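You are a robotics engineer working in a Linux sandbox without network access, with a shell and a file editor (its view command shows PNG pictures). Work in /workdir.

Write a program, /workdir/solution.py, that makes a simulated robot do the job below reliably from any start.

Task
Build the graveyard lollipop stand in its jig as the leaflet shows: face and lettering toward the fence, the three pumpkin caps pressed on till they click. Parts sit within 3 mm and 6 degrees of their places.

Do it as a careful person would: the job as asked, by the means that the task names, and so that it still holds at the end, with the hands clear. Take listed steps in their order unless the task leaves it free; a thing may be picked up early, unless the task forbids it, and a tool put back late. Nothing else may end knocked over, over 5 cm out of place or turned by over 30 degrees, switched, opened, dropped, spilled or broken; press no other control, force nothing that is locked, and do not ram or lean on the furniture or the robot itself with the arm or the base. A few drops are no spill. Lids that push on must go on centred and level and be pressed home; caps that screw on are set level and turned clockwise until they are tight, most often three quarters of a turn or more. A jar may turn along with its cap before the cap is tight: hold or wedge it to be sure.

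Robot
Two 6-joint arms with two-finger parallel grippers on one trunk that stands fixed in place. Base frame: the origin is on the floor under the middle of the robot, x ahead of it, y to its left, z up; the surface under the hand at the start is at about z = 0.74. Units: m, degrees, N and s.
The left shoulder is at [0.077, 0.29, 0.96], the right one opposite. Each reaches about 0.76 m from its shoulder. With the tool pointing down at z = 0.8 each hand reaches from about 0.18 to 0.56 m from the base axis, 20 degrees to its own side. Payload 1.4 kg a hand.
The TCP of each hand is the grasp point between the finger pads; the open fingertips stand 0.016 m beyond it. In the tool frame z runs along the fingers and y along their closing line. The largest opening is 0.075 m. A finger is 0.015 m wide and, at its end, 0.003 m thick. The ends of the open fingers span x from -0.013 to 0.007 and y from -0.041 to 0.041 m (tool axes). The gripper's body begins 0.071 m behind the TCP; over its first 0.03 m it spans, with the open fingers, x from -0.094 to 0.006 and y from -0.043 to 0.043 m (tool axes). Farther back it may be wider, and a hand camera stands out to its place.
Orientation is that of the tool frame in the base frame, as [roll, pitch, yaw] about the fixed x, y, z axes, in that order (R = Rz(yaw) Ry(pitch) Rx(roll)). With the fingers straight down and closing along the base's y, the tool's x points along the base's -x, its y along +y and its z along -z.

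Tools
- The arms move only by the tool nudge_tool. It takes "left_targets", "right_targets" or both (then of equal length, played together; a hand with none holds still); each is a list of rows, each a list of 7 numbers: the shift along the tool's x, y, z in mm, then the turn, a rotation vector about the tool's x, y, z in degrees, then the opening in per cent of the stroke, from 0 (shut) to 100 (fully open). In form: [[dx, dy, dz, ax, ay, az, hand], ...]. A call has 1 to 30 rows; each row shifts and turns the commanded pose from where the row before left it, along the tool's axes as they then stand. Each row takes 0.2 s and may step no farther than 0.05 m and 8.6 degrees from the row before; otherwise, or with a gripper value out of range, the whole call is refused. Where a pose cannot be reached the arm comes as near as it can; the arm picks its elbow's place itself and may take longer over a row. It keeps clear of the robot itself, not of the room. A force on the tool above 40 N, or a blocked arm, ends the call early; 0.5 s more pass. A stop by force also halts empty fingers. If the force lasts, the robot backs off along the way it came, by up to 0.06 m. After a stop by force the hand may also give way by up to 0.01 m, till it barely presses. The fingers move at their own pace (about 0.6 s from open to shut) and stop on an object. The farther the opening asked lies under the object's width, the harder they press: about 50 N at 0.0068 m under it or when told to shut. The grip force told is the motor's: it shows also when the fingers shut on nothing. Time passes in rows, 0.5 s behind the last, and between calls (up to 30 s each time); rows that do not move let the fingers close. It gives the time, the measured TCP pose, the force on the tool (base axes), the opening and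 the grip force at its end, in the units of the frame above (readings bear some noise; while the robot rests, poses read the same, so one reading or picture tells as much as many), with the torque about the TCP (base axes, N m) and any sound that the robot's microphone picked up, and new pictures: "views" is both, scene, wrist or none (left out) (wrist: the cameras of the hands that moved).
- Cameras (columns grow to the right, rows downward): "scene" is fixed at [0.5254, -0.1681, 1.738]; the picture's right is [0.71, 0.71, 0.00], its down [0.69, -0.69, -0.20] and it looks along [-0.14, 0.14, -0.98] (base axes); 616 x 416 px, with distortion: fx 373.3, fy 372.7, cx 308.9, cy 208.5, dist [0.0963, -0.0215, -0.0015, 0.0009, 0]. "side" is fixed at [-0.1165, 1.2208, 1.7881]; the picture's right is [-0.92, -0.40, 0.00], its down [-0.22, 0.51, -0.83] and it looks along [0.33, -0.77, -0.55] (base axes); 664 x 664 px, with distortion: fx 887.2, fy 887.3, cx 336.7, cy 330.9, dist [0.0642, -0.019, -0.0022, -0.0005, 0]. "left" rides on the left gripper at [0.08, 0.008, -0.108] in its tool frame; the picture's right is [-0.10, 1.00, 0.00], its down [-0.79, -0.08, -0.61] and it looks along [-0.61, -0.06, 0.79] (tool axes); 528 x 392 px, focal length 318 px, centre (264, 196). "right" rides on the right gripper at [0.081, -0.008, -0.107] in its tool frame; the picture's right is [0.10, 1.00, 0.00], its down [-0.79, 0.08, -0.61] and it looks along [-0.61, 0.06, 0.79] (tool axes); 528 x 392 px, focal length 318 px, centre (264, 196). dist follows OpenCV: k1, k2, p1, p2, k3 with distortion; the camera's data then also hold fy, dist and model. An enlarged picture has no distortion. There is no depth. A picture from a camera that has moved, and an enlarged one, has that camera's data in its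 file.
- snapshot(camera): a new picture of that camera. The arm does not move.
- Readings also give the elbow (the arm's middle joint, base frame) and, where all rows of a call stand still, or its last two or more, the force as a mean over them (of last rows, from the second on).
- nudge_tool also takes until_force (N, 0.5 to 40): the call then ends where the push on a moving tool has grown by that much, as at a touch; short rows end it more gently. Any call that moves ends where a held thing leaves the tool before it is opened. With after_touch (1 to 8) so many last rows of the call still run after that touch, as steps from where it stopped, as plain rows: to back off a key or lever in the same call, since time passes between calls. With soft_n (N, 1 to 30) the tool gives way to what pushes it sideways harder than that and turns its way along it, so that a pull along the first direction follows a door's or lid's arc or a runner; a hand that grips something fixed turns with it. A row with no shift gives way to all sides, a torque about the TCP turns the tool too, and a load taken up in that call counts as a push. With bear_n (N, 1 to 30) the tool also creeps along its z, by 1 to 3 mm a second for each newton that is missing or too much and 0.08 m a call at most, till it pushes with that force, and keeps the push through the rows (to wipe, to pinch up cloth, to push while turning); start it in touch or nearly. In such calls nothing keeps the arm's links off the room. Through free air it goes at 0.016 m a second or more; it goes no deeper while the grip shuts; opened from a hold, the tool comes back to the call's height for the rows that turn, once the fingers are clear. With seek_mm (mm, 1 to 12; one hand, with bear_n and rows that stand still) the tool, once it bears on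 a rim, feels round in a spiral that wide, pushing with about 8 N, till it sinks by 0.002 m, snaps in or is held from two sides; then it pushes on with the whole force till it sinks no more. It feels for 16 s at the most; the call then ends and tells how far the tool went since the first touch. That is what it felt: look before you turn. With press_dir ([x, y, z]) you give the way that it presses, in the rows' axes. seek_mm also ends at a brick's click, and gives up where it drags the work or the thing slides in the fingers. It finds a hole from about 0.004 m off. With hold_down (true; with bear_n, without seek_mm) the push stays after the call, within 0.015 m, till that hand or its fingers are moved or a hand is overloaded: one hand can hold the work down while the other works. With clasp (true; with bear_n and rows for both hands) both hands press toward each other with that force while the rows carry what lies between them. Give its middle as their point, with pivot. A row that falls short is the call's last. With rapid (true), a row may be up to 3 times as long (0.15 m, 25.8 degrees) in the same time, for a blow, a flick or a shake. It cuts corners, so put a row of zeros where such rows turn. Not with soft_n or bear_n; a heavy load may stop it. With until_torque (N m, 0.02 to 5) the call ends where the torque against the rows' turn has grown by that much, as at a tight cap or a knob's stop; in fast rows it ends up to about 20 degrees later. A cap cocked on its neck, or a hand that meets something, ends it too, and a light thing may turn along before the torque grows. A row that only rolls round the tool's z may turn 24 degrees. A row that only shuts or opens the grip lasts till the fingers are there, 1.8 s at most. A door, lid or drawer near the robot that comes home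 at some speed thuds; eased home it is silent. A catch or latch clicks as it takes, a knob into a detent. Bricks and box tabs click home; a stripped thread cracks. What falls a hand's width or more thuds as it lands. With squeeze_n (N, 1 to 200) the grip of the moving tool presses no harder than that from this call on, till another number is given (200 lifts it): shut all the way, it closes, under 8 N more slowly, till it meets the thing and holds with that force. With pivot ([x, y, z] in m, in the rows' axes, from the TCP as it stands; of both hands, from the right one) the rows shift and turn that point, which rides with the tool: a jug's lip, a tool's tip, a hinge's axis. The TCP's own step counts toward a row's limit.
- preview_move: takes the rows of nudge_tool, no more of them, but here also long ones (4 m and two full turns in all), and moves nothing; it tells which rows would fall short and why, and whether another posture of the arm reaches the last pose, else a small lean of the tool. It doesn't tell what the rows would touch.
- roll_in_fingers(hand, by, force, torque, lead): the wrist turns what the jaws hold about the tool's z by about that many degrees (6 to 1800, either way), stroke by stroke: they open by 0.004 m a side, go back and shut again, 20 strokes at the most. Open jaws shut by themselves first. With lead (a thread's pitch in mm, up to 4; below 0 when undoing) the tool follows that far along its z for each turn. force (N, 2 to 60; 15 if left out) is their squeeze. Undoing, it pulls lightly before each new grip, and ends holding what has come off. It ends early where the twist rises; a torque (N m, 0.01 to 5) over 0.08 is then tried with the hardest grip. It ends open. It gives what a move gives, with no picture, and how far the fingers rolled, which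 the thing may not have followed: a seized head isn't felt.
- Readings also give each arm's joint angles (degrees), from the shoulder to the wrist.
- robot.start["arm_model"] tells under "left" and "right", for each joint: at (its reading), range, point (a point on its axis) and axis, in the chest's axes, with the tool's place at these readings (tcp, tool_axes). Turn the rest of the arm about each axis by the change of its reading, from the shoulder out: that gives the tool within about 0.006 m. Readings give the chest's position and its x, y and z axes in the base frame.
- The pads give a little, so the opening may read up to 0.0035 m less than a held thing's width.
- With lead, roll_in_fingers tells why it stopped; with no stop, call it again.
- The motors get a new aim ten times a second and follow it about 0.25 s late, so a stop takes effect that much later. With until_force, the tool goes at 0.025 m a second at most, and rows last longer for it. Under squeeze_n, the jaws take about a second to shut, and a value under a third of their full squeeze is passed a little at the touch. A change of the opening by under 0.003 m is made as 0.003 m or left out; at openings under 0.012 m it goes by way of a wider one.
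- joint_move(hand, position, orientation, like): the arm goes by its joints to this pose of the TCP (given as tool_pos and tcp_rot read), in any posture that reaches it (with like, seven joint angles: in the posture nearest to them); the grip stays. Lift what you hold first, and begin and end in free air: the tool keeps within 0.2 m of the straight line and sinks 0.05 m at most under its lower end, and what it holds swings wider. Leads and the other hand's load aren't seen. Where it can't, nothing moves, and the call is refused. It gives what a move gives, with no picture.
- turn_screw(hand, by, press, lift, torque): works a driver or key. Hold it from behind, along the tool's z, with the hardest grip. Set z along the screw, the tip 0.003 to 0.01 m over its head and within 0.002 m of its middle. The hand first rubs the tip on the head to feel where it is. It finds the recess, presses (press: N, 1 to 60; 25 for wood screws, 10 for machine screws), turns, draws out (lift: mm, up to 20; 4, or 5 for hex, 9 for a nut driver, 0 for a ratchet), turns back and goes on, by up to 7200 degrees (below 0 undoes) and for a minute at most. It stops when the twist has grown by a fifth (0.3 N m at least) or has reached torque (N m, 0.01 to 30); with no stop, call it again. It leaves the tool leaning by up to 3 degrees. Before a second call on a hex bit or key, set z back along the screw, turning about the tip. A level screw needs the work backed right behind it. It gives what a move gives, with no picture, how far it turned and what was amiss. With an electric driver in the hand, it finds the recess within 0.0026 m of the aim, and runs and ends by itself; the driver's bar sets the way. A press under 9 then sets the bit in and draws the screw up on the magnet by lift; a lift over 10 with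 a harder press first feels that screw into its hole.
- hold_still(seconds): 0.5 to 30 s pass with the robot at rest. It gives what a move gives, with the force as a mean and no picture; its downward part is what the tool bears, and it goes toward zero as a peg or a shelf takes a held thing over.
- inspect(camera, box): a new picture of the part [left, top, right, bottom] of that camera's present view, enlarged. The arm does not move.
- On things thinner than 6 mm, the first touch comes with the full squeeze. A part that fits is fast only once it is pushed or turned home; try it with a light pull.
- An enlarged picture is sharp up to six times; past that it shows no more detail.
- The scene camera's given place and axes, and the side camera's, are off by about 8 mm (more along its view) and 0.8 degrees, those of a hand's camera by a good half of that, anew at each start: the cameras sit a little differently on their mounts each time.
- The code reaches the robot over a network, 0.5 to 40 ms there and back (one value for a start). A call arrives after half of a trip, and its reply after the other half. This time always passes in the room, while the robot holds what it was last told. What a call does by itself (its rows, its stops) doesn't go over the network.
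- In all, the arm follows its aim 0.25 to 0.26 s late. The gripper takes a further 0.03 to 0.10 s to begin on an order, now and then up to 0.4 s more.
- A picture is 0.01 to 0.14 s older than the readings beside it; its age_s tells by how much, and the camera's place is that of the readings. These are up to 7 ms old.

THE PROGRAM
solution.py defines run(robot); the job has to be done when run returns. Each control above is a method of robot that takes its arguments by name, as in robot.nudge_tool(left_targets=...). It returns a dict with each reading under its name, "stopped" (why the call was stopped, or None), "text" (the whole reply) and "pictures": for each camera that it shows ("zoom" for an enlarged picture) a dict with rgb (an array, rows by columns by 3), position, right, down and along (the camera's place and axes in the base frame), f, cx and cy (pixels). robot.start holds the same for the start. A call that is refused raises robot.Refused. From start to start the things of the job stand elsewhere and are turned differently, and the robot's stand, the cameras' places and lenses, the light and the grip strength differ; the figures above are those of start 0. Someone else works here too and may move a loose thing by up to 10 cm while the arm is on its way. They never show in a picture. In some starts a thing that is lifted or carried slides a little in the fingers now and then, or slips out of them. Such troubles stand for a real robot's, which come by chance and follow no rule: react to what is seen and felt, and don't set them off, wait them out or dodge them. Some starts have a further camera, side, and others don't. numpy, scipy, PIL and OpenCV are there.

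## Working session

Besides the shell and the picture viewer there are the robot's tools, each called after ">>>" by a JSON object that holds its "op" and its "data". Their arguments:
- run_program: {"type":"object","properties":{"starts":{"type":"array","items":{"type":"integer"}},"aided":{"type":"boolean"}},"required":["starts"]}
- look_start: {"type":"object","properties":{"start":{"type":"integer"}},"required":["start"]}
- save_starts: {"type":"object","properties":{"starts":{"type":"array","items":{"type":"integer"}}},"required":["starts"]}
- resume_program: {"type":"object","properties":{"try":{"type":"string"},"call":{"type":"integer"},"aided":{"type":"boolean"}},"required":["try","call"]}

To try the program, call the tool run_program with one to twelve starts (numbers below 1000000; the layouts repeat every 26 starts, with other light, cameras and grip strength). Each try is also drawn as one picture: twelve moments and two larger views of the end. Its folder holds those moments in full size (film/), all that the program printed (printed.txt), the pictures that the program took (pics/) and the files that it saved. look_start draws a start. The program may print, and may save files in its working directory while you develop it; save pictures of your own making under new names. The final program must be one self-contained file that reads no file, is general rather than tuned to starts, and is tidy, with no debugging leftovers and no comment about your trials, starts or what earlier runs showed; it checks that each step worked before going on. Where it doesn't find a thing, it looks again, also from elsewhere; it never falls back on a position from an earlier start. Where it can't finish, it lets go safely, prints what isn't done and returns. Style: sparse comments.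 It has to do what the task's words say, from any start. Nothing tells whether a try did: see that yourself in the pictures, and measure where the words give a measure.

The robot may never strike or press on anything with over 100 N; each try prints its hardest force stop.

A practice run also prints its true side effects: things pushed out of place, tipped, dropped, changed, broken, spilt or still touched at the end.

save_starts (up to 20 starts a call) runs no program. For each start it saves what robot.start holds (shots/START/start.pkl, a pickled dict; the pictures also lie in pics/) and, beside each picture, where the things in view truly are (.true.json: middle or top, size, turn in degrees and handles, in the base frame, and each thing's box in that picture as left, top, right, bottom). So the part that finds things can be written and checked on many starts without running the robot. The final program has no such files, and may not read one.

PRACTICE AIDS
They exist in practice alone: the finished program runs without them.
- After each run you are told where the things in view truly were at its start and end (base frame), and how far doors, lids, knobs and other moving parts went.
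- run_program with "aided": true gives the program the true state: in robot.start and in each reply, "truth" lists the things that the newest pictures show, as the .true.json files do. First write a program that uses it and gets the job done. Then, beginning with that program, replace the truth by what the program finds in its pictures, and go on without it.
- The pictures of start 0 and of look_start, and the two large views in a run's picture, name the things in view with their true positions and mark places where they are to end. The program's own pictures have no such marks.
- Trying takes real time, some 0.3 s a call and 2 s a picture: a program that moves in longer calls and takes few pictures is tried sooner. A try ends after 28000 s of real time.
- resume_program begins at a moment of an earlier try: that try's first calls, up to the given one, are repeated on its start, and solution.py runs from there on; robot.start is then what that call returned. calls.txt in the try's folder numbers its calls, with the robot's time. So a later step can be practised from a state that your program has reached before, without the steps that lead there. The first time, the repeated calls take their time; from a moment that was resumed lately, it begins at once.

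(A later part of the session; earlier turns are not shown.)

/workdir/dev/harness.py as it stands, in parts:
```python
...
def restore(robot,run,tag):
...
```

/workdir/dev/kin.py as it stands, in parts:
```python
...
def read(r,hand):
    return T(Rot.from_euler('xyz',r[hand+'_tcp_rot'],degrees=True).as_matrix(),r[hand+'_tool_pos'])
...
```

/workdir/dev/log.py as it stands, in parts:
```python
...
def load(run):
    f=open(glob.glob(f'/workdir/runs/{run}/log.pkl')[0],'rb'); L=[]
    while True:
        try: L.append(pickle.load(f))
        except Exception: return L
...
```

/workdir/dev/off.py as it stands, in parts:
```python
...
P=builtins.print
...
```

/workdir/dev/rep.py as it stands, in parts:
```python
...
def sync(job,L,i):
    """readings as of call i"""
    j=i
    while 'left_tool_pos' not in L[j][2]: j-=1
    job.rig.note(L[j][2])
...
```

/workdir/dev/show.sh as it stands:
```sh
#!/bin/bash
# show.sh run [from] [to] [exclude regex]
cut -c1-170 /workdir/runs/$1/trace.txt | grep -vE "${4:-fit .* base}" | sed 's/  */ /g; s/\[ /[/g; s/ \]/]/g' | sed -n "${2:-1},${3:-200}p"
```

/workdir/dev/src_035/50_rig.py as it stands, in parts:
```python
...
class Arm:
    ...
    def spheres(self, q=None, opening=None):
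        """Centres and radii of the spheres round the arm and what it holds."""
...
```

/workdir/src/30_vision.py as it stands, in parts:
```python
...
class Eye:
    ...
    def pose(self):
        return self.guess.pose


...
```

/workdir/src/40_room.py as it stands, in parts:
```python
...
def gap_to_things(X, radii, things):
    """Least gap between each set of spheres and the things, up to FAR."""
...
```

```bash
cd /workdir && cat src/70_plan.py
```

```text
# ------------------------------------------------------------------- grips

APPROACH, LIFT, HOVER = 0.045, 0.022, 0.004
PICK_PLAY, RELEASE_PLAY = 0.014, 0.008
HANDS_APART = 0.003
TIGHT_FITS = (0.009, 0.5 * MM), (0.006, -1.5 * MM), (0.006, -3.5 * MM)
ROUND = np.arange(0, 360, 15)


def flat(edges, faces, spare):
    """Pinches on a flat part.

    They go across its edges (z, width, cost), onto its faces (y, z, cost) or, for want of better,
    across its edges elsewhere (y, z, direction, width).
    """
    return ([((0, 0, z), rz(90), width, cost) for z, width, cost in edges]
            + [((0, side * y, z), rz(0), 9, cost) for y, z, cost in faces for side in {1, 1 - 2 * bool(y)}]
            + [((0, side * y, z), rx(side * direction) @ rz(90), width, 1.4)
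               for y, z, direction, width in spare for side in {1, 1 - 2 * bool(y)}])


ON_TAB = 0, -9.5, 0, 24
ON_BRANCHES = (35, 77, -28, 7), (24.5, 61.5, -60, 9.5), (25, 114, -14, 6.5)

# Per kind: pinches (middle, frame whose x is the closing line, width, cost) and the turns that leave it the same.
PINCHES = {
    'pegged': (flat([(120, 58, 0.8), (121, 22, 0.6), (28, 27, 0.2)], [(24, 108, 0.6), (33, 72, 0.6), (0, 35, 0)],
                    [ON_TAB, *ON_BRANCHES]), (0, 180)),
    'forked': (flat([(120, 58, 0.8), (120, 18, 0.6), (73, 25, 0.6)], [(24, 108, 0.3), (33, 72, 0.3), (0, 125, 0.3), (9, 25, 0.3)],
                    [(0, 20, 0, 27), (0, 38, 0, 26.5), *ON_BRANCHES]), (0, 180)),
    'ghost': (flat([(67, 36, 0.2), (71, 36, 0.3), (15, 43, 0.3)], [(0, 75, 0.1), (11, 15, 0.1)], [ON_TAB, (8, 61.5, -45, 58.5)])
              + [((0, 0, 71), rx(-skew) @ rz(90 - skew), 37, 0.3 + skew / 40) for skew in (4, 8, 12)], (0,)),
    'round': (flat([(24, 44, 0), (33, 44, 0.2)], [(0, 48, 0.1), (12, 25, 0.1)], [ON_TAB, (0, 8, 0, 44), (5.5, 28.5, -60, 66)]), (0,)),
    'pointed': (flat([(25, 44, 0), (35, 44, 0.2)], [(0, 52, 0.1), (12, 25, 0.1)], [ON_TAB, (0, 8, 0, 44), (0, 21.5, -44, 62.3),
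                                                                                   (0, 21.5, 44, 62.3)]), (0,)),
    'cross': (flat([(64, 16, 0.3), (49, 44, 0.1), (26, 16, 0)], [(0, 62, 0.1), (14, 49, 0.1)],
                   [ON_TAB, (0, 4, 0, 36), (18, 49, 90, 14), (2, 28, -54, 68.5)]), (0,)),
    'post': ([((0, 0, 12), rz(0), 15, 0), ((0, 0, 17), rz(0), 15, 0.1), ((0, 0, 33), rz(0), 8, 0.5), ((0, 0, -8), rz(0), 9.6, 0.7)], ROUND),
    'rail': ([((0, y, 4.5), axes, width, abs(y) / 80 + cost) for y in (0, 25, 50, 75, 95, 115)
              for axes, width, cost in ((rz(0), 20, 0), (ry(90), 9, 0.4))], (0, 180)),
    'cap': ([((0, 0, 9), rz(0), 24, 0), ((0, 0, 12), rz(0), 24, 0.2)], ROUND),
}
for colour in STICK_HOLES:
    PINCHES[colour] = ([((0, 0, 90), ry(lean), 26, 0.3 + lean / 100) for lean in (0, 25, 50)]
                       + [((0, 0, z), rz(0), 4, 0.9 - z / 100) for z in (15, 30, 45, 57)], ROUND)

# Round parts may also be pinched askew: stretch of the axis, width, and whether the part then swings into line.
STRETCHES = {'post': [(5, 18, 15, True), (28, 37, 8, True)], 'cap': [(8, 11, 24, True)],
             **{colour: [(6, 66, 4, True), (89.5, 89.5, 26, False)] for colour in STICK_HOLES}}


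class Grip:
    """A hand's hold on a part: the tool's pose in the part's frame, and how much wider the fingers come."""

    def __init__(self, arm, pose, width, play=PICK_PLAY, settled=None):
        self.arm, self.pose, self.width, self.play = arm, pose, width, play
        self.settled = pose if settled is None else settled


@functools.lru_cache(None)
def pinches_for(kind):
    """Tool poses in the part's frame (by pinch and turn), widths and costs."""
    pinches, turns = PINCHES[kind]
    flip, about, depth = grid((0, 180) if len(turns) < 3 else (0,), np.arange(0, 360, 10), (2.0, 7.0, 11.0, 13.0))
    poses = np.concatenate([frame(None, np.array(middle) * MM) @ axes @ rx(about) @ rz(flip - 90) @ shift(z=-depth * MM)
                            for middle, axes, _, _ in pinches])
    widths = np.repeat([pinch[2] * MM for pinch in pinches], len(depth))
    costs = np.concatenate([pinch[3] + 0.008 * (depth - 2) ** 2 + 0.6 * (depth > 12) for pinch in pinches])
    part = [Thing(kind, np.eye(4))]
    good = gap_to_things(hand_at(poses, widths), HAND[:, 3], part) > -0.8 * MM
    for back in (0, 0.012, 0.025, APPROACH):
        good &= gap_to_things(hand_at(poses @ shift(z=-back), widths + RELEASE_PLAY), HAND[:, 3], part) > 2.5 * MM
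    return rz(turns) @ poses[good, None], widths[good], costs[good]


def closing_bearing(tools):
    return np.arctan2(tools[..., 1, 1], tools[..., 0, 1]) / DEG


def crowding(gap, least):
    return np.where(gap > least, 2.0 * np.exp(-np.abs(gap - least) / (4 * MM)), np.inf)


def reach_costs(arm, tools, widths, things, rise, play, least=2.5 * MM):
    """Cost of each tool pose, with the way in along the fingers and the way up."""
    size = tools.shape[:-2]
    tools, widths = tools.reshape(-1, 4, 4), np.broadcast_to(widths, size).ravel()
    alive = np.arange(len(tools))
    strain, gap = np.zeros(len(tools)), np.full(len(tools), FAR)
    stations = [(0, 0, play), (0, APPROACH, play), (0, 0.015, play), (0, 0.03, play)]
    stations += [(h, 0, 0) for h in np.linspace(rise, 0, int(rise / 0.02) + 1, endpoint=False)]
    postures = []
    for up, back, _ in stations:
        q = np.full((len(tools), 6), np.nan)
        q[alive] = arm.inverse(shift(z=up) @ tools[alive] @ shift(z=-back))
        strain[alive] = np.maximum(strain[alive], arm.strain(q[alive]))
        alive = alive[np.isfinite(strain[alive])]
        postures.append(q)
    for q, (_, _, extra) in zip(postures, stations):
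        X = arm_at(arm, q[alive], np.minimum(widths[alive] + extra, WIDE))
        gap[alive] = np.minimum(gap[alive], gap_to_room(X, RADII, things))
        alive = alive[gap[alive] > least]
    return (strain + crowding(gap, least)).reshape(size)


def pick_costs(arm, kind, pose, things, lift=LIFT, among=slice(None), fit=(PICK_PLAY,)):
    """Cost, by pinch and turn, of taking a part that lies at the pose."""
    poses, widths, costs = (values[among] for values in pinches_for(kind))
    return reach_costs(arm, pose @ poses, widths[:, None], things, lift, *fit) + costs[:, None]


def held_costs(arm, poses, things, rise):
    """Cost of putting the held part at each of the poses."""
    return reach_costs(arm, poses @ inv(arm.grip), arm.span, things, rise, RELEASE_PLAY, -1.5 * MM)


def shunned(arm, poses, spurned):
    """Cost of grips that come from the same side as ones that have failed."""
    return sum(1.5 * (failed.arm is arm) * (angle(poses[..., :3, 2], failed.pose[:3, 2]) < 15) for failed in spurned)


def easiest_grip(rig, part, things, spurned=(), fit=(PICK_PLAY,)):
    """The cost and grip of the easiest way to take a part, whatever is to come after."""
    poses, widths, _ = pinches_for(part.kind)
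    costs = np.array([pick_costs(arm, part.kind, part.pose, things, fit=fit) + shunned(arm, poses, spurned)
                      for arm in rig.arms])
    hand, k, turn = np.unravel_index(costs.argmin(), costs.shape)
    return costs.min(), Grip(rig.arms[hand], poses[k, turn], widths[k], fit[0])


def stretched_grip(rig, part):
    """The best of all pinches, however skew or tight, on a round part that is hard to get at; or None."""
    things, axis, least, best = rig.loose(part), part.pose[:3, 2], 16.0, None
    for arm, (first, last, width, swings) in itertools.product(rig.arms, STRETCHES.get(part.kind, ())):
        toward = part.pose[:3, 3] - mount(arm.hand)
        bearing = np.arctan2(toward[1], toward[0]) / DEG
        # Yaw, tilt and roll; then, in mm, the spot on the axis, where it lies between the pads, and the play.
        low = np.array([bearing - 60, 0, -130, first, -2, -3, 4, 6])
        high = np.array([bearing + 60, 80, 130, last, 3.5, 3, 13.5, 30])
        x = RNG.uniform(low, high, (20000, 8))
        for spread in (0.08, 0.06, 0.04, 0.03, 0.02, 0.015, 0.01, 0.01, 0.005, 0):
            tools = tool_pose(*x[:, :3].T)
            tools[:, :3, 3] = apply(part.pose, x[:, 3:4] * MM * UP)
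            tools = tools @ shift(*-x[:, 4:7].T * MM)
            closing = tools[:, :3, 1]
            skew = np.abs(90 - angle(closing, axis))
            # The fingers shove the part along the bench, and so toward the edge of their pads, before they hold it.
            shove = np.einsum('nij,ni->nj', tools[:, :3, :3], closing * (1, 1, 0) if axis[2] > 0.7 else np.cross(axis, [UP]))
            drift = 2 * np.abs(shove / np.maximum(np.abs(shove[:, 1:2]), 0.1))
            q = arm.inverse(np.array([tools, tools @ shift(z=-0.012), tools @ shift(z=-0.035), shift(z=LIFT) @ tools]))
            cost = (arm.strain(q).max(0) + swings * (skew / 25) ** 2
                    + np.exp((x[:, 6] + drift[:, 2] - 13) / 2) + np.exp((x[:, 4] + drift[:, 0] - 4) / 1.5))
            keep = np.flatnonzero(cost < 9)[:1500]
            if not len(keep):
                break
            X = arm_at(arm, q[:, keep], (width + x[keep, 7]) * MM)
            room = np.min([gap_to_things(each, RADII, things) for each in X], 0)
            room = np.minimum(room, (X[..., 2] - RADII).min((0, 2)) - TABLE_Z + 3.5 * MM)
            own = np.min([gap_to_things(each, RADII, [part]) for each in X[:3]], 0)
            cost = cost[keep] + 2 * np.exp(1.3 - room / (1.5 * MM)) + 2 * np.exp(1.7 - own / (1.8 * MM))
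            order = keep[np.argsort(cost)[:25]]
            k = order[0]
            if cost.min() < least:
                R = frame((inv(tools[k]) @ part.pose)[:3, :3])
                R = swing(R[:3, 2], R[:3, 2] * (1, 1 - swings, 1)) @ R
                held = shift(x[k, 4] * MM, 0, x[k, 6] * MM) @ R @ shift(z=-x[k, 3] * MM)
                least, best = cost.min(), Grip(arm, inv(part.pose) @ tools[k], width * MM, x[k, 7] * MM, inv(held))
            x = np.repeat(x[order], 20, 0)
            x = np.clip(x + RNG.normal(0, spread, x.shape) * (high - low), low, high)
    print('      stretched', round(least, 1))  # dev
    return best


def hands_gap(old, new):
    """Gap between the hands as one takes over from the other."""
    back = shift(z=-np.array([0, 0.012, 0.025, APPROACH]))
    r = HAND[:, 3]
    return min(gap_to_spheres(hand_at(new.pose @ back, min(new.width + new.play, WIDE)), r, hand_at(old.pose, old.width), r).min(),
               gap_to_spheres(hand_at(old.pose @ back, old.width + RELEASE_PLAY), r, hand_at(new.pose, new.width), r).min())


class Planner:
    """Chooses how a part gets from where it is to a step's place: by one hand, or passed between them."""

    PASSING = 2.0

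    def __init__(self, rig, part, step):
        self.rig, self.part = rig, part
        self.rise = step.rise + 2 * HOVER
        self.turns = rz(PINCHES[part.kind][1])
        self.target = step.goal(rig.base.pose)
        self.poses, self.widths, self.costs = pinches_for(part.kind)
        self.things = rig.loose(part)
        tools = self.target @ self.poses
        self.placing = {arm: (reach_costs(arm, tools, self.widths[:, None], self.things, self.rise, RELEASE_PLAY)
                              + self.drawback(tools)).min(1) + 2 * self.costs for arm in rig.arms}
        self.easy = {arm: self.easy_poses(arm) for arm in rig.arms}

    def drawback(self, tools):
        """A leaning hand gives way as it presses a cap on; from skew fingers a lollipop tips into its hole's corner."""
        if self.part.kind in STICK_HOLES:
            return 1.2 * np.abs(np.sin(2 * closing_bearing(inv(self.target) @ tools) * DEG)) - 0.5
        return (self.part.kind == 'cap') * (angle(tools[..., :3, 2], -UP) / 28) ** 2

    def direct(self, arm):
        """Cost of placing the part as it is held, and the part's best turn for it."""
        turns = self.turns @ rz(-closing_bearing(inv(arm.grip))) if self.part.kind in STICK_HOLES else self.turns
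        poses = self.target @ turns
        costs = held_costs(arm, poses, self.things, self.rise) + self.drawback(poses @ inv(arm.grip))
        return costs.min(), turns[costs.argmin()]

    def easy_poses(self, arm, count=6000):
        """Easy tool poses between the arms."""
        tools = tool_pose(SIDE[arm.hand] * RNG.uniform(-20, 130, count), RNG.uniform(-10, 110, count), RNG.uniform(-180, 180, count))
        tools[:, :3, 3] = RNG.uniform((0.28, -0.12, 0.88), (0.5, 0.12, 1.02), (count, 3))
        return tools[arm.strain(arm.inverse(tools)) < 0.3]

    def meeting(self, old, new):
        """Cost of passing the part from one grip to another, and the giver's tool pose for it."""
        gap = hands_gap(old, new)
        if gap < HANDS_APART:
            return np.inf, None
        giver, taker = old.arm, new.arm
        gives = self.easy[giver]
        takes = gives @ inv(old.pose) @ new.pose
        cost = taker.strain(taker.inverse(takes)) + 3 * (gives[:, 2, 3] - 0.88)
        for k in np.argsort(cost)[:8]:
            if cost[k] > 1.5:
                break
            back = shift(z=-np.array([0, APPROACH]))
            qg, qt = giver.inverse(gives[k] @ back), taker.inverse(takes[k] @ back)
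            strain = giver.strain(qg).max() + taker.strain(qt).max()
            if strain < 1.5:
                G, T = arm_at(giver, qg, old.width), arm_at(taker, qt, WIDE)
                skin = apply(gives[k] @ inv(old.pose), SKINS[self.part.kind])[None]
                limbs = slice(len(HAND), None)
                room = min(gap_to_room(np.vstack([G, T]), RADII, self.things).min(),
                           gap_to_room(skin, np.zeros(skin.shape[1]), self.things)[0],
                           gap_to_spheres(G[:, limbs], RADII[limbs], T[0], RADII).min(),
                           gap_to_spheres(T[:, limbs], RADII[limbs], G[0], RADII).min())
                if room > 0.02:
                    return self.PASSING + strain + 1.5 * np.exp(-(gap - HANDS_APART) / (6 * MM)), gives[k]
        return np.inf, None

    def passes(self, old, costs, bound, most=3, patience=150):
        """The best ways to pass the part into a grip of the other hand: (cost, grip, giver's pose)."""
        facing = self.poses[..., :3, 2] @ old.pose[:3, 2]
        spacing = norm(self.poses[..., :3, 3] - old.pose[:3, 3], axis=-1)
        guess = costs[:, None] + 0.7 * (facing + 0.4) ** 2 + np.exp(-spacing / 0.03) + RNG.uniform(0, 0.5, facing.shape)
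        found = []
        for flat_index in np.argsort(guess, axis=None)[:patience]:
            k, turn = np.unravel_index(flat_index, guess.shape)
            if not costs[k] + self.PASSING < bound:
                continue
            new = Grip(self.rig.other(old.arm), self.poses[k, turn], self.widths[k])
            cost, pose = self.meeting(old, new)
            if np.isfinite(cost):
                found.append((cost + costs[k], new, pose))
                if len(found) == most:
                    break
        return sorted(found, key=lambda way: way[0])

    def onward(self, grip, bound=np.inf, twice=True):
        """The cheapest pass on the way from a grip to the place, or None."""
        ways = self.passes(grip, self.placing[self.rig.other(grip.arm)], bound)
        bound = min([bound] + [way[0] for way in ways])
        rest = self.placing[grip.arm].min() + self.PASSING
        if twice and rest + self.PASSING < bound:
            for cost, middle, pose in self.passes(grip, self.costs, bound - rest, 6, 300):
                then = self.passes(middle, self.placing[grip.arm], bound - cost, 2, 80)
                if then:
                    ways.append((cost + then[0][0], middle, pose))
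        return min(ways, key=lambda way: way[0], default=None)

    def pick(self, lift=LIFT, spurned=(), passing=True):
        """The cost and the first grip of the best way; the grip is None if there is no way."""
        least, best, starts = np.inf, None, []
        for arm in self.rig.arms:
            costs = pick_costs(arm, self.part.kind, self.part.pose, self.things, lift)
            costs += 0 if lift else self.drawback(self.part.pose @ self.poses)
            costs += shunned(arm, self.poses, spurned)
            for k in np.flatnonzero(np.isfinite(costs.min(1))):
                cost, grip = costs[k].min(), Grip(arm, self.poses[k, costs[k].argmin()], self.widths[k])
                starts.append((cost, grip))
                if cost + self.placing[arm][k] < least:
                    least, best = cost + self.placing[arm][k], grip
        starts.sort(key=lambda start: start[0])
        for twice in (False, True) if passing else ():
            tried = []
            for cost, grip in starts:
                if len(tried) > (3 if twice else 10) or cost + self.PASSING > least:
                    break
                if not any(old.arm is grip.arm and norm(twist(inv(old.pose) @ grip.pose) * (20, 20, 20, 1, 1, 1)) < 0.45
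                           for old in tried):
                    tried.append(grip)
                    way = self.onward(grip, least - cost, twice)
                    if way and cost + way[0] < least:
                        least, best = cost + way[0], grip
        return least, best

    def free_spots(self, count=4):
        """Roomy spots on the bench before the base."""
        x, y = grid(np.arange(-0.29, -0.14, 0.015), np.arange(-0.2, 0.33, 0.015))
        X = apply(self.rig.base.pose, np.c_[x, y, 0 * x]) * (1, 1, 0) + TABLE_Z * UP
        X = X[X[:, 0] > 0.24]
        size = self.part.shape.radius
        cost = 2 * norm(X[:, :2] - (0.33, 0), axis=1)
        for margin in (0.0, 0.025, 0.05):
            cost += 2 * (1 - gap_to_things(X[:, None], np.array([size + margin]), self.things) / FAR)
        spots = []
        for k in np.argsort(cost):
            if cost[k] < cost.min() + 2.5 and all(norm(X[k] - spot) > 0.05 for spot in spots):
                spots.append(X[k])
        return spots[:count]

    def ways_to_rest(self, arm, rests):
        """Cost, pose and height of release for the held part at the free spots, turned as in the rests."""
        options = []
        for spot, turn in itertools.product(self.free_spots(), rests):
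            rest = rested(self.part.kind, turn)
            rest = shift(*-apply(rest, self.part.shape.middle)[:2]) @ rest
            yaws = np.arange(0, 360, 20) if turn is not UPRIGHT or len(self.turns) < 3 else np.zeros(1)
            for drop in (0.0,) if turn is UPRIGHT else (0.0, 0.012, 0.03):
                poses = (frame(None, spot + drop * UP) @ rz(yaws) @ rest)[:, None] @ self.turns
                costs = held_costs(arm, poses, self.things, LIFT) + 80 * drop + 2 * (turn is not rests[0])
                options += [(row.min(), each[row.argmin()], drop) for row, each in zip(costs, poses) if np.isfinite(row.min())]
        return options

    def resting_place(self, arm):
        """Where to let go of the held part so that it can be taken up well from there; or None."""
        kind = self.part.kind
        options = self.ways_to_rest(arm, [turn for turn in LOOKS[kind][2] if turn is not UPRIGHT or kind not in RACK_PLACES])
        for lean in (70, 50, 25):
            options = options or self.ways_to_rest(arm, ry([lean, -lean, 180 - lean, lean - 180]))
        options = options or self.ways_to_rest(arm, tool_pose(0, *grid((0, 25), (0, 90, 180, 270))) @ frame(arm.grip[:3, :3]))
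        least, best = np.inf, None
        for cost, pose, drop in sorted(options, key=lambda option: option[0])[:30]:
            then = 6.0
            for hand, placing in self.placing.items():
                among = np.argsort(placing)[:np.isfinite(placing).sum()]
                among = among[::len(among) // 70 + 1]
                then = min(then, (pick_costs(hand, kind, shift(z=-drop) @ pose, self.things, among=among).min(1) + placing[among])
                           .min(initial=np.inf))
            if cost + then < least:
                least, best = cost + then, pose
        return best
```

```bash
cd /workdir && cat dev/brief.sh; dev/brief.sh 036_start31 "STEP 10" "STEP 11" "lower|circle" | cut -c1-200 | head -70
```

```text
#!/bin/bash
# brief.sh run fromRegex toRegex : compact trace
/workdir/dev/show.sh $1 1 9000 "fit .*base|find |survey|checkpoint|let_go|shut|push|${4:-xxx}" | awk -v a="$2" -v b="$3" '$0~a{p=1} p&&$0~b{exit} p' | sed 's/F \[[^]]*\]//; s/ z \[.*//; s/hover \[[^]]*\]/hov/' | cut -c1-100 | awk '/ fit /{printf "%s:%s%s ",$2,substr($3,1,2),substr($5,2,3); next} {print}'
 STEP 10 post
 [2548] examine post [-118. 153. -3.] tilt 0
443:po.92 444:po.92 445:po.34 446:po.34 447:po.22  result 167.3 [-65.6 153.2 -13.6] lean 0.0 0.1 yaw 15
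 [2560] pick right post w15 play 14 tilt 50 at [0. 0. 17.]
448:po.85 449:po.61  [2583] insert right tilt 50 at [-0. -0. 17.]
 INJECT post at [-110. 102. 44.] tilt 1
 injected
 [2588] recover 
 fallen post 0.33
 [2603] examine post [-124. 142. -19.] tilt 97
451:po.61 452:po.61 453:po.84 454:po.62 455:po.84 456:po.36 457:po.36  result 165.7 [-74.8 130.7 -20.8] lean 7.5 56.8 yaw 173
 stretched 0.6
 rough (0.014,) 2.8
 [2615] pick left post w15 play 30 tilt 0 at [-1. 3. 14.]
458:po.81 459:po.81  [2635] present left
460:po.86  [2646] set_down left
 down 0 [0.2 -1.1 -0.3 -0.1 -0.1 0.1]  w 13.9 
 [2668] examine post [-246. 97. -20.] tilt 90
462:po.84 463:po.83 464:po.63 465:po.59 466:po.29  result 219.8 [-199.4 88. -21.1] lean 28.3 49.8 yaw 150
 rough (0.014,) 2.2
 [2681] pick left post w15 play 14 tilt 0 at [-1. 4. 12.]
467:po.81 468:po.82  [2699] present left
the right arm was stopped: stopped in row 8 (right hand): the arm was blocked (forearm on something 
 [2703] recover 
 [2706] set_down left
 down 0 [-0.4 -1.1 0.1 -0.1 -0.1 -0.4]  w 13.7 
 [2728] examine post [-246. 97. -20.] tilt 90
470:po.78 471:po.77 472:po.62 473:po.25 474:po.58  result 220.1 [-198.9 89.5 -21.2] lean 28.2 49.9 yaw 151
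 [2743] pick left post w10 play 14 tilt 10 at [-1. 4. -9.]
475:po.80 476:po.76  [2765] hand_over to right w15 tilt 60 at [0. -0. 17.] gap 9.8
477:po.85 478:po.87 479:po.80  [2800] insert right tilt 60 at [-0. 0. 17.]
482:po.84  hov [-1. 2.8 28.7 0.9 1.3 -0.9]  w 13.7 
485:po.82  hov [0.3 -0.4 17. -0. -0.1 0.2]  w 13.7 
488:po.93  result 0.4 [0.3 0.2 0.2] lean -0.2 -0.0 yaw -150
```

```bash
cd /workdir && tail -60 runs/036_start31/trace.txt | cut -c1-200
```

```text
  [3714] review 
      fit 679 pegged sup 0.74/0.68 n 300 z [-0.3  0.1  0.4  0.1  0.   0.1] sd 0.50
    result 0.6 [ 0.4 -0.   0.5] lean -0.3 0.4 yaw -180
      fit 680 forked sup 0.86/0.85 n 521 z [ 0.6 -0.3  0.4 -0.1  0.   0.2] sd 0.40
    result 1.3 [0.9 0.2 0.7] lean -0.1 0.4 yaw -1
      fit 681 yellow sup 0.98/0.93 n 218 z [ 0.1 -0.1  0.1 -0.1 -0.9 -0. ] sd 0.96
    result 4.0 [ 0.3 -0.6  0.5] lean -3.5 3.7 yaw 0
      fit 682 purple sup 0.97/0.96 n 469 z [ 0.3 -0.1  0.2 -0.1  0.   0. ] sd 0.41
    result 3.0 [ 0.3 -0.3  0.6] lean -3.6 0.5 yaw 91
      fit 683 red sup 0.96/0.95 n 480 z [-0.1  0.5  0.2  0.1 -0.   0.1] sd 0.42
    result 2.7 [-0.8  0.2  0.8] lean 3.4 -1.5 yaw -2
      fit 684 ghost sup 0.69/0.69 n 453 z [ 0.4  0.7  0.2  0.2 -0.   0.8] sd 0.51
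    result 0.4 [ 0.8 -0.2  0. ] lean -0.6 -0.1 yaw 0
      fit 685 round sup 0.91/0.89 n 387 z [-0.1  0.1  0.1 -0.1 -0.1  0.1] sd 0.35
    result 0.2 [0.3 0.3 0.1] lean -0.5 -0.5 yaw -0
      fit 686 pointed sup 0.94/0.86 n 554 z [-0.1  0.2  0.3  0.  -0.   0.2] sd 0.35
    result 0.7 [0.  0.4 0.5] lean -0.3 -0.0 yaw -1
      fit 687 cross sup 0.84/0.80 n 623 z [-0.1 -0.2  0.4 -0.1 -0.   0.1] sd 0.34
    result 0.4 [0.2 0.2 0.3] lean -0.3 0.1 yaw 0
      fit 688 post sup 0.00/0.00 n 0 z [0. 0. 0. 0. 0. 0.] sd 1.00
      fit 689 post sup 0.94/0.94 n 58 z [-0.7 -0.4 -0.   0.   0.1  0. ] sd 1.00
    result 0.8 [ 0.4  0.1 -0.4] lean -1.4 2.3 yaw -150
      fit 690 post sup 0.96/0.96 n 59 z [ 0.  -0.1 -0.   0.  -0.  -0. ] sd 1.00
    result 0.3 [0.  0.2 0.2] lean -0.3 0.1 yaw -15
      fit 691 rail sup 0.97/0.96 n 659 z [-0.4  1.4 -0.5 -0.  -0.4 -0. ] sd 0.48
    result 0.7 [-0.2  0.5 -0.2] lean -1.3 0.0 yaw -0
      fit 692 cap sup 0.78/0.76 n 465 z [ 0.4 -0.4  0.1 -0.1  0.   0. ] sd 0.49
    result 1.3 [-0.4  0.4  0.9] lean -0.3 2.0 yaw 149
      fit 693 cap sup 0.89/0.86 n 480 z [-0.6 -0.  -0.3 -0.3  0.3  0. ] sd 0.40
    result 1.1 [-0.1  0.6  0.9] lean 0.1 0.9 yaw -134
      fit 694 cap sup 0.86/0.84 n 434 z [-0.1 -0.7 -0.5  0.2  0.  -0.1] sd 0.42
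    result 0.7 [-0.2  0.2  0.7] lean -0.1 -0.4 yaw 179
  [3757] confirm 
  [3757] examine yellow [ 45. 117.  70.] tilt 5
      fit 695 yellow sup 0.93/0.91 n 631 z [ 0.1 -0.   0.   0.1  0.  -0.1] sd 1.43
    result 4.0 [0.5 0.1 0.5] lean -3.4 3.3 yaw -0
  [3781] survey lost: []
  [3781] examine yellow [ 45. 117.  70.] tilt 5
      fit 697 yellow sup 0.94/0.94 n 634 z [ 0.   0.1  0.2 -0.   0.   0.1] sd 1.52
    result 4.3 [0.5 0.4 0.8] lean -3.3 3.3 yaw 0
  [3794] reseat 
  [3794] pick left yellow w26 play 14 tilt 73 at [ 0. -5. 88.]
      fit 698 yellow sup 0.87/0.87 n 611 z [-0.   0.2 -0.1 -0.  -0.3 -0. ] sd 2.55
      fit 699 yellow sup 0.89/0.86 n 1238 z [-0.  -0.1  0.   0.2  0.1 -0. ] sd 1.12
    shut [ 0.1 -0.  -0.4] [-0.1 -0.2 -0.5  0.1  0.1 -0.1] F [2.  0.4 0.1] w 24.3 
    lower -5.0 [ 0.1  0.   0.5 -0.4 -0.1 -0. ] F [-2.1  0.3  1.5] w 24.3 
    push 4 [599.4  78.2 838.5] F [3.7 0.6 4.1] w 24.3 
      fit 702 yellow sup 0.92/0.91 n 923 z [ 0.3 -0.2  0.1  0.1 -0.2  0.1] sd 0.63
    plumb [ 0.   0.9 -0.7] [ 0.7 -0.5  0.3 -0.9 -0.5 -0.4] F [1.6 0.3 0.9] w 24.3 
      fit 705 yellow sup 0.93/0.92 n 925 z [ 0.1  0.1  0.1  0.1 -0.   0. ] sd 0.62
    plumb [ 0.4  0.5 -0.6] [ 0.6  0.2  0.4 -0.2 -0.1 -0.7] F [ 0.8  0.1 -0.4] w 24.3 
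  [3839] let_go left w 28.6 F [-0.2  0.4  0.3]
      fit 708 yellow sup 0.91/0.87 n 1009 z [ 0.  -0.1 -0.  -0.3 -0.  -0.1] sd 0.52
    result 1.3 [0.8 0.1 0.4] lean -0.2 1.0 yaw -1
  [3848] confirm 
  [3848] examine post [ -52. -103.   10.] tilt 1
      fit 709 post sup 0.99/0.98 n 177 z [-0.3  0.3  0.8  0.1 -0.1 -0.2] sd 2.01
    result 3.2 [-1.   2.6  1. ] lean -0.8 1.0 yaw 29
Not done: post
calls 3864 real 6739 in calls 5688
```

```bash
cd /workdir && python3 dev/log.py 036_start31 2697 2706 | cut -c1-420; cat dev/log.py; cat src/40_room.py
```

```text
2697 hold_still {'seconds': 0.5}
2698 preview_move {'left_targets': [[-0.0903502374587084, 0.2344933252522996, -4.140268859288421, 0.24966987597482018, 0.6624795287533911, -0.296396032684725, 0.0], [-0.18604604215408105, -0.31802850186957166, -4.894325211216133, -0.5091175496689975, -1.3231394308629423, 0.6572992082827377, 0.0], [-0.08686016122605444, 0.44558098694391646, -3.954510526663624, 0.5089641230624857, 1.3218728968533304, -0.617259688004408
2699 left 13 pos [0.298 0.059 0.78 ] q [ 51.  31.   0. 113.  34.  88. -65.] F [0.4, -0.1, -0.4] w 0.0137  
2700 preview_move {'left_targets': [[-10.115937832117117, 5.3290102350732615, -18.686862206517052, -1.954774847884793, 0.5005472257035776, 0.6442946501898362, 0.0], [-8.995880402374729, 4.862437123628937, -19.770519307678924, -1.9817067871607117, 0.3176687862909556, 0.503635159051738, 0.0], [-8.566421131668916, 4.32135747269341, -20.187836990882445, -1.994418891990037, 0.23355969840643004, 0.46360663599302787, 0.0], 
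2701 left 17 pos [0.292 0.018 0.884] q [ 58.  19.   0. 105.  46.  94. -60.] F [-1.4, -0.5, 0.3] w 0.0137  
2702 preview_move {'right_targets': [[-5.570850937969274, 16.56668946414558, 11.942716808582166, -2.6730230069390752, -1.825811611374075, -2.4725323794480087, 100.0], [-4.027811140578597, 18.125681440896603, 11.499034338354196, -2.895068413488686, -1.7702950907765398, -2.33280228733338, 100.0], [-2.3942854479676035, 19.521787947856943, 10.951275673500849, -3.1145745722929665, -1.696775212605262, -2.1868054282369918, 
2703 right 22 pos [ 0.236 -0.199  1.   ] q [ 35. -50.   0. 138.  47. 101.  19.] F [3.3, -4.3, -0.9] w 0.075 stopped in row 8 (right hand): the arm was blocked (forearm on something outside); the commanded pose is now the measured one 
2704 hold_still {'seconds': 0.5}
2705 preview_move {'right_targets': [[-1.3041882345175004, -0.10884359111429376, -8.69520308415006, 0.44068716647642764, 0.3830492340420466, 0.32294492859181584, 100.0], [1.2901008875653153, 0.7842724180691374, -5.03491564509706, -0.9721294477384341, -0.7304004427164977, -0.5606030775562573, 100.0], [-2.154612978496395, -0.3817388538652766, -10.015545988485307, 0.9070216625338323, 0.7515624106353753, 0.62088408313105
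import pickle,sys,glob,numpy as np
np.set_printoptions(precision=3,suppress=True,linewidth=200)
def load(run):
    f=open(glob.glob(f'/workdir/runs/{run}/log.pkl')[0],'rb'); L=[]
    while True:
        try: L.append(pickle.load(f))
        except Exception: return L
if __name__=='__main__':
    L=load(sys.argv[1]); a,b=int(sys.argv[2]),int(sys.argv[3])
    for i,(n,kw,r) in list(enumerate(L))[a:b]:
        h=[x for x in ('left','right') if x+'_targets' in kw]
        if n!='nudge_tool': print(i,n,{k:v for k,v in kw.items()}); continue
        h=h[0]; print(i,h,len(kw[h+'_targets']),'pos',np.array(r[h+'_tool_pos']),'q',np.array(r[h+'_joint angles']).round(),'F',r[h+'_ft_force'],'w',r[h+'_grip_width'],r['stopped'] or '',r.get('heard') or '')
        if len(sys.argv)>4: print('   ',r['text'][:int(sys.argv[4])])
# --------------------------------------------------------------- clearance

FAR = 0.025
WIDE = 0.075


class Thing:
    """Something in the room; it counts as lost while its place is not known."""

    def __init__(self, kind, pose=None, shape=None):
        self.kind, self.pose, self.shape = kind, pose, shape or SHAPES[kind]
        self.lost = pose is None
        self.racked = self.handled = self.slipped = False
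        self.past = self.evidence = None

    def put(self, pose):
        self.pose, self.lost = pose, False


def fixture(pose, x, y, z, kind='fixture'):
    return Thing(kind, pose, Shape([('wood', block(x, y, z))]))


def zone(pose, x, y, z):
    """Space to keep out of; unlike a fixture it hides nothing."""
    return fixture(pose, x, y, z, 'zone')


def hand_spheres():
    """Rows of x, y, z, radius, and the side to which the sphere moves as the hand opens."""
    rows = []
    for z in (14.5, 11.5, 7.5, 2.5, -4, -11, -19, -29, -41, -56):
        r = np.interp(-z, (-16, 0, 13, 40, 56), (1.5, 3.25, 4.75, 9.5, 13.5))
        back = np.interp(-z, (-16, 32, 53), (-6, -50, -94))
        rows += [(x, side * r, z, r, side * 500) for x in np.linspace(back + r, 6 - r, 5) for side in (-1, 1)]
    rows += [(x, y, -78, 14, 0) for x in np.linspace(-85, -3, 5) for y in np.linspace(-34, 34, 4)]
    rows += [(-44, 0, z, 33, 0) for z in (-112, -140, -168, -196)]
    rows += [(x, 0, -122, 12, 0) for x in (-5, 10, 25, 40, 55, 70)]
    rows += [(87, y, -119, 17, 0) for y in (-9, 9)]
    return np.array(rows) * MM


HAND = hand_spheres()
LIMBS = [np.array(rows) * MM for rows in (
    [(0, 0, z, 45) for z in (100, 180, 264)],
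    [(-60, 0, z, 40) for z in (20, 75, 130, 185)],
    [(0, 0, 0, 45), (0, 0, 74, 38), (-40, 0, 74, 38), (-68, 0, 74, 38)])]
OUTERMOST = np.union1d(ConvexHull(HAND[:, :3] + WIDE * HAND[:, 4:] * (0, 1, 0)).vertices, np.arange(20, len(HAND), 7))
RADII = np.concatenate([HAND[:, 3]] + [limb[:, 3] for limb in LIMBS])


def hand_at(tool, opening):
    return apply(tool, HAND[:, :3] + np.asarray(opening)[..., None, None] * HAND[:, 4:] * (0, 1, 0))


def arm_at(arm, q, opening):
    *frames, tool = links(arm.hand, q, arm.stand)
    return np.concatenate([hand_at(tool, opening)] + [apply(M, limb[:, :3]) for M, limb in zip(frames, LIMBS)], -2)


def gap_to_own_arm(hand, q):
    """Gap that is left before the robot would hold the hand off its own upper arm and mount."""
    upper, _, _, tool = links(hand, q)
    X = hand_at(np.eye(4), WIDE)[OUTERMOST]
    on_arm, on_mount = apply(inv(upper) @ tool, X), apply(tool, X) - mount(hand)
    return (np.minimum(norm(on_arm - np.clip(on_arm, 0, (0, 0, UPPER)), axis=-1) - 0.048,
                       norm(on_mount - np.clip(on_mount, (0, 0, -0.11), 0), axis=-1) - 0.065) - HAND[OUTERMOST, 3]).min(-1)


def gap_to_things(X, radii, things):
    """Least gap between each set of spheres and the things, up to FAR."""
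    if len(X) > 600:
        return np.concatenate([gap_to_things(batch, radii, things) for batch in np.array_split(X, len(X) // 600 + 1)])
    gap = np.full(len(X), FAR)
    if not len(X):
        return gap
    flat = X.reshape(-1, 3).astype(np.float32)
    tree = cKDTree(flat, balanced_tree=False, compact_nodes=False, leafsize=64)
    for thing in things:
        shape = thing.shape
        near = np.array(tree.query_ball_point(apply(thing.pose, shape.middle), shape.radius + radii.max() + FAR), int)
        local = apply(inv(thing.pose), flat[near].reshape(-1, 3))
        row, r = near // X.shape[1], radii[near % X.shape[1]]
        close = outside(local, shape.low, shape.high) - r < np.maximum(gap[row], 0)
        np.minimum.at(gap, row[close], shape.distance(local[close]) - r[close])
    return gap


def gap_to_spheres(X, radii, Y, other_radii):
    """Least gap between each set of spheres and the spheres Y."""
    gap = np.empty(len(X))
    for i in range(0, len(X), 40):
        A = X[i:i + 40]
        squares = (A * A).sum(-1)[..., None] + (Y * Y).sum(-1) - 2 * A @ Y.T
        gap[i:i + 40] = ((np.sqrt(np.maximum(squares, 0)) - other_radii).min(-1) - radii).min(-1)
    return gap


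def gap_to_room(X, radii, things):
    return np.minimum(gap_to_things(X, radii, things), (X[..., 2] - radii).min(-1) - TABLE_Z + 2 * MM)


def shaded(origin, X, Y, radii):
    """Which of the points X lie behind one of the spheres Y, seen from origin."""
    rays, to = unit(X - origin), Y - origin
    along = rays @ to.T
    return (((to * to).sum(1) - along ** 2 < radii ** 2) & (along > 0)
            & (along < norm(X - origin, axis=1)[:, None])).any(1)
```

```bash
cd /workdir && cat src/60_bench.py; sed -n 1,60p dev/rep.py; grep -h "blocked\|was stopped" runs/03[2-6]*/trace.txt | cut -c1-170 | sort | uniq -c | sort -rn | head -20
```

```text
# ------------------------------------------------------------------- bench

STICK_DEPTH = 20
RACK_PLACES = {kind: shift(*np.array(place) * MM) for kind, place in {
    'round': (-103.5, -40, 0), 'pointed': (-103.5, 40, 0), 'cross': (-34.5, -40, 0), 'ghost': (-34.5, 40, 0),
    'pegged': (34.5, 0, 0), 'forked': (102.5, 0, -13.5)}.items()}


class Step:
    """A part's place on the base, how far above it the way in begins, and the steps whose parts it goes onto."""

    def __init__(self, kind, place, z, rise, on=(), turn=0):
        self.kind, self.rise, self.on = kind, rise * MM, on
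        self.at = shift(place[0] * MM, place[1] * MM, z * MM) @ rz(turn)
        self.part = None
        self.done = self.clicked = self.doubted = False
        self.relays = self.reseats = 0

    def goal(self, base):
        if len(self.on) == 1:
            return self.on[0].part.pose @ inv(self.on[0].at) @ self.at
        if self.on:
            tops = apply(inv(base), [apply(step.part.pose, (0, 0, step.part.shape.high[2])) for step in self.on])
            along = tops[-1] - tops[0]
            return base @ shift(*tops.mean(0)[:2], self.at[2, 3]) @ rz(-np.arctan2(along[0], along[1]) / DEG)
        return base @ self.at


def leaflet_steps():
    pegged = Step('pegged', SLOTS['pegged'], 0, 15)
    posts = [Step('post', place, 0, 14) for place in POST_HOLES]
    return ([pegged, Step('forked', SLOTS['pegged'], 0, 128, [pegged], 90)]
            + [Step(kind, place, -STICK_DEPTH, STICK_DEPTH) for kind, place in STICK_HOLES.items()]
            + [Step(kind, SLOTS[kind], 0, 15) for kind in ('ghost', 'round', 'pointed', 'cross')]
            + posts + [Step('rail', POST_HOLES[1], 22, 20, posts)]
            + [Step('cap', place, 31, 11, [post]) for place, post in zip(POST_HOLES, posts)])


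def surroundings(base):
    """The jig, the wall and the neighbouring bench space."""
    return [zone(base, (-84, 84), (-104, 104), (-30, -10)), zone(base, (-50, 50), (-144, 144), (-30, -10)),
            zone(base, (-500, 500), (-520, -420), (-30, 900)),
            zone(base, (-160, 110), (372, 490), (-30, 30)), zone(base, (-160, 400), (490, 800), (-30, 50)),
            zone(base, (150, 500), (395, 800), (-30, 320))]


exec(open('/workdir/dev/off.py').read())
from log import load
from pics import getpic, sheet
_quiet[0]=1
def sync(job,L,i):
    """readings as of call i"""
    j=i
    while 'left_tool_pos' not in L[j][2]: j-=1
    job.rig.note(L[j][2])
def views_at(job,L,i,zoom=True):
    """snapshot i and the inspect that follows"""
    assert L[i][0]=='snapshot',L[i][0]
    sync(job,L,i); arm=[a for a in job.rig.arms if a.hand==L[i][1]['camera']][0]
    v=View(getpic(L,i),job.rig.eye(arm)); V=[v]
    if zoom and L[i+1][0]=='inspect': V.append(View(getpic(L,i+1),v.eye))
    return arm,V
def snaps(L,a,b): return [i for i in range(a,min(b,len(L))) if L[i][0]=='snapshot' and L[i][1]['camera']!='scene']
def show_fit(fit,views=None,crop=True):
    shape,V,bl=fit.seen; I=[]
    for v in views or V:
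        pose=fit.seen_by(v); uv=v.project(apply(pose,np.vstack(shape.corners))); c=(uv.max(0)+uv.min(0))/2; h=max((uv.max(0)-uv.min(0))/(1.33,1))*0.65+4
        k=392/(2*h); M=np.array([[k,0,264-k*(c[0]-.5)],[0,k,196-k*(c[1]-.5)]])
        im=cv2.warpAffine(np.ascontiguousarray((255*(v.raw[:,:,::-1]/255)**0.7).astype(np.uint8)),M,(528,392),flags=cv2.INTER_CUBIC)
        o=Outline(shape,pose,v,bl,200)
        for p,kk in zip(o.uv,o.kind):
            p=M@np.r_[p-.5,1]; cv2.circle(im,(int(p[0]*16),int(p[1]*16)),16,[(255,255,0),(255,0,255),(0,255,255)][kk],-1,cv2.LINE_AA,4)
        I.append(im)
    return I
      1 yellow: the right arm was stopped: stopped in row 7 (right hand): the held thing left the tool; the commanded pose is now the measured one
      1 yellow: the left arm was stopped: stopped in row 4 (left hand): the held thing left the tool; the commanded pose is now the measured one
      1 the right arm was stopped: stopped in row 8 (right hand): the arm was blocked (forearm on something outside); the commanded pose is now the measured one
      1 the left arm was stopped: stopped in row 2 (left hand): the held thing left the tool; the commanded pose is now the measured one
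      1 red: the right arm was stopped: stopped in row 5 (right hand): the held thing left the tool; the commanded pose is now the measured one
      1 red: the left arm was stopped: stopped in row 7 (left hand): the held thing left the tool; the commanded pose is now the measured one
      1 rail: the right arm was stopped: stopped in row 5 (right hand): the held thing left the tool; the commanded pose is now the measured one
      1 purple: the right arm was stopped: stopped in row 7 (right hand): the held thing left the tool; the commanded pose is now the measured one
      1 purple: the right arm was stopped: stopped in row 3 (right hand): the held thing left the tool; the commanded pose is now the measured one
```

```bash
cd /workdir && cat > /tmp/b1.py <<'EOF'
exec(open('/workdir/dev/rep.py').read())
job=restore(None,'036_start31','10')
L=load('036_start31')
sync(job,L,2703)
rig=job.rig; arm=rig.arms[1]
P('base',rig.base.pose[:3,3])
X,r=arm.spheres()
for t in rig.things:
    if t.lost: continue
    g=gap_to_things(X[None],r,[t])[0]
    if g<0.025: P(t.kind,t.shape.low,t.shape.high,g)
P(np.c_[X[-11:],r[-11:]])
P(L[2703][2]['right_elbow'],L[2703][2]['right_joint angles'],L[2703][2]['text'][:600])
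EOF
python3 /tmp/b1.py; grep -n "def links" -A22 src/10_geom.py
```

```text
base [ 0.549 -0.037  0.768]
[[ 0.012 -0.325  1.028  0.045]
 [-0.041 -0.354  1.081  0.045]
 [-0.096 -0.384  1.137  0.045]
 [-0.078 -0.374  1.197  0.04 ]
 [-0.031 -0.347  1.197  0.04 ]
 [ 0.017 -0.32   1.197  0.04 ]
 [ 0.065 -0.293  1.197  0.04 ]
 [ 0.118 -0.263  1.197  0.045]
 [ 0.161 -0.24   1.142  0.038]
 [ 0.187 -0.225  1.169  0.038]
 [ 0.205 -0.214  1.188  0.038]]
[-0.0889, -0.4041, 1.1299] [34.8, -49.8, 0.0, 137.9, 46.7, 100.7, 18.8] clock: 4201.6
left_tool_pos: [0.2923, 0.0183, 0.884]
left_tcp_rot: [169.3, 1.0, 61.3]
left_ft_force: [0.1, -0.3, -0.4]
left_ft_torque: [0.01, -0.01, 0.02]
left_grip_width: 0.0137
left_grasp_force: 33.9
left_joint angles: [58.5, 19.0, 0.0, 105.3, 45.8, 94.4, -60.5]
left_elbow: [0.1151, 0.209, 1.2097]
right_tool_pos: [0.2358, -0.1987, 0.9998]
right_tcp_rot: [171.4, 45.5, -172.1]
right_ft_force: [3.3, -4.3, -0.9]
right_ft_torque: [0.01, -0.03, 0.02]
right_grip_width: 0.075
right_grasp_force: 0.0
right_joint angles: [34.8, -49.8, 0.0, 137.9, 46.7, 100.7, 18.8]
right_elbow: [-0.0889, -0.4041, 1.129
167:def links(hand, q, stand=np.eye(4)):
168-    """Frames of upper arm, forearm, wrist and tool."""
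169-    s = SIDE[hand]
170-    q = np.moveaxis(np.asarray(q, float), -1, 0)
171-    upper = stand @ frame(None, mount(hand)) @ rz(s * q[0]) @ shift(SHOULDER) @ ry(q[1])
172-    fore = upper @ shift(z=UPPER) @ ry(q[2])
173-    wrist = fore @ shift(-CRANK, 0, FORE) @ ry(q[3])
174-    tool = wrist @ shift(z=WRIST) @ rx(s * (q[4] - 90)) @ rz(s * q[5]) @ shift(ASIDE, 0, REACH)
175-    return upper, fore, wrist, tool
176-
177-
178-def forward(hand, q, stand=np.eye(4)):
179-    return links(hand, q, stand)[3]
180-
181-
182-def decompose(hand, M):
183-    """For tool poses: first joint, slope and length of the line from shoulder to wrist, pitch, last two joints."""
184-    s = SIDE[hand]
185-    w = apply(M, [-ASIDE, 0, -REACH]) - mount(hand)
186-    turn = np.arctan2(w[..., 1], w[..., 0]) / DEG
187-    R = rz(-turn) @ M
188-    lean = np.arcsin(np.clip(-R[..., 1, 2], -1, 1)) / DEG
189-    pitch = np.arctan2(R[..., 0, 2], R[..., 2, 2]) / DEG % 360
```

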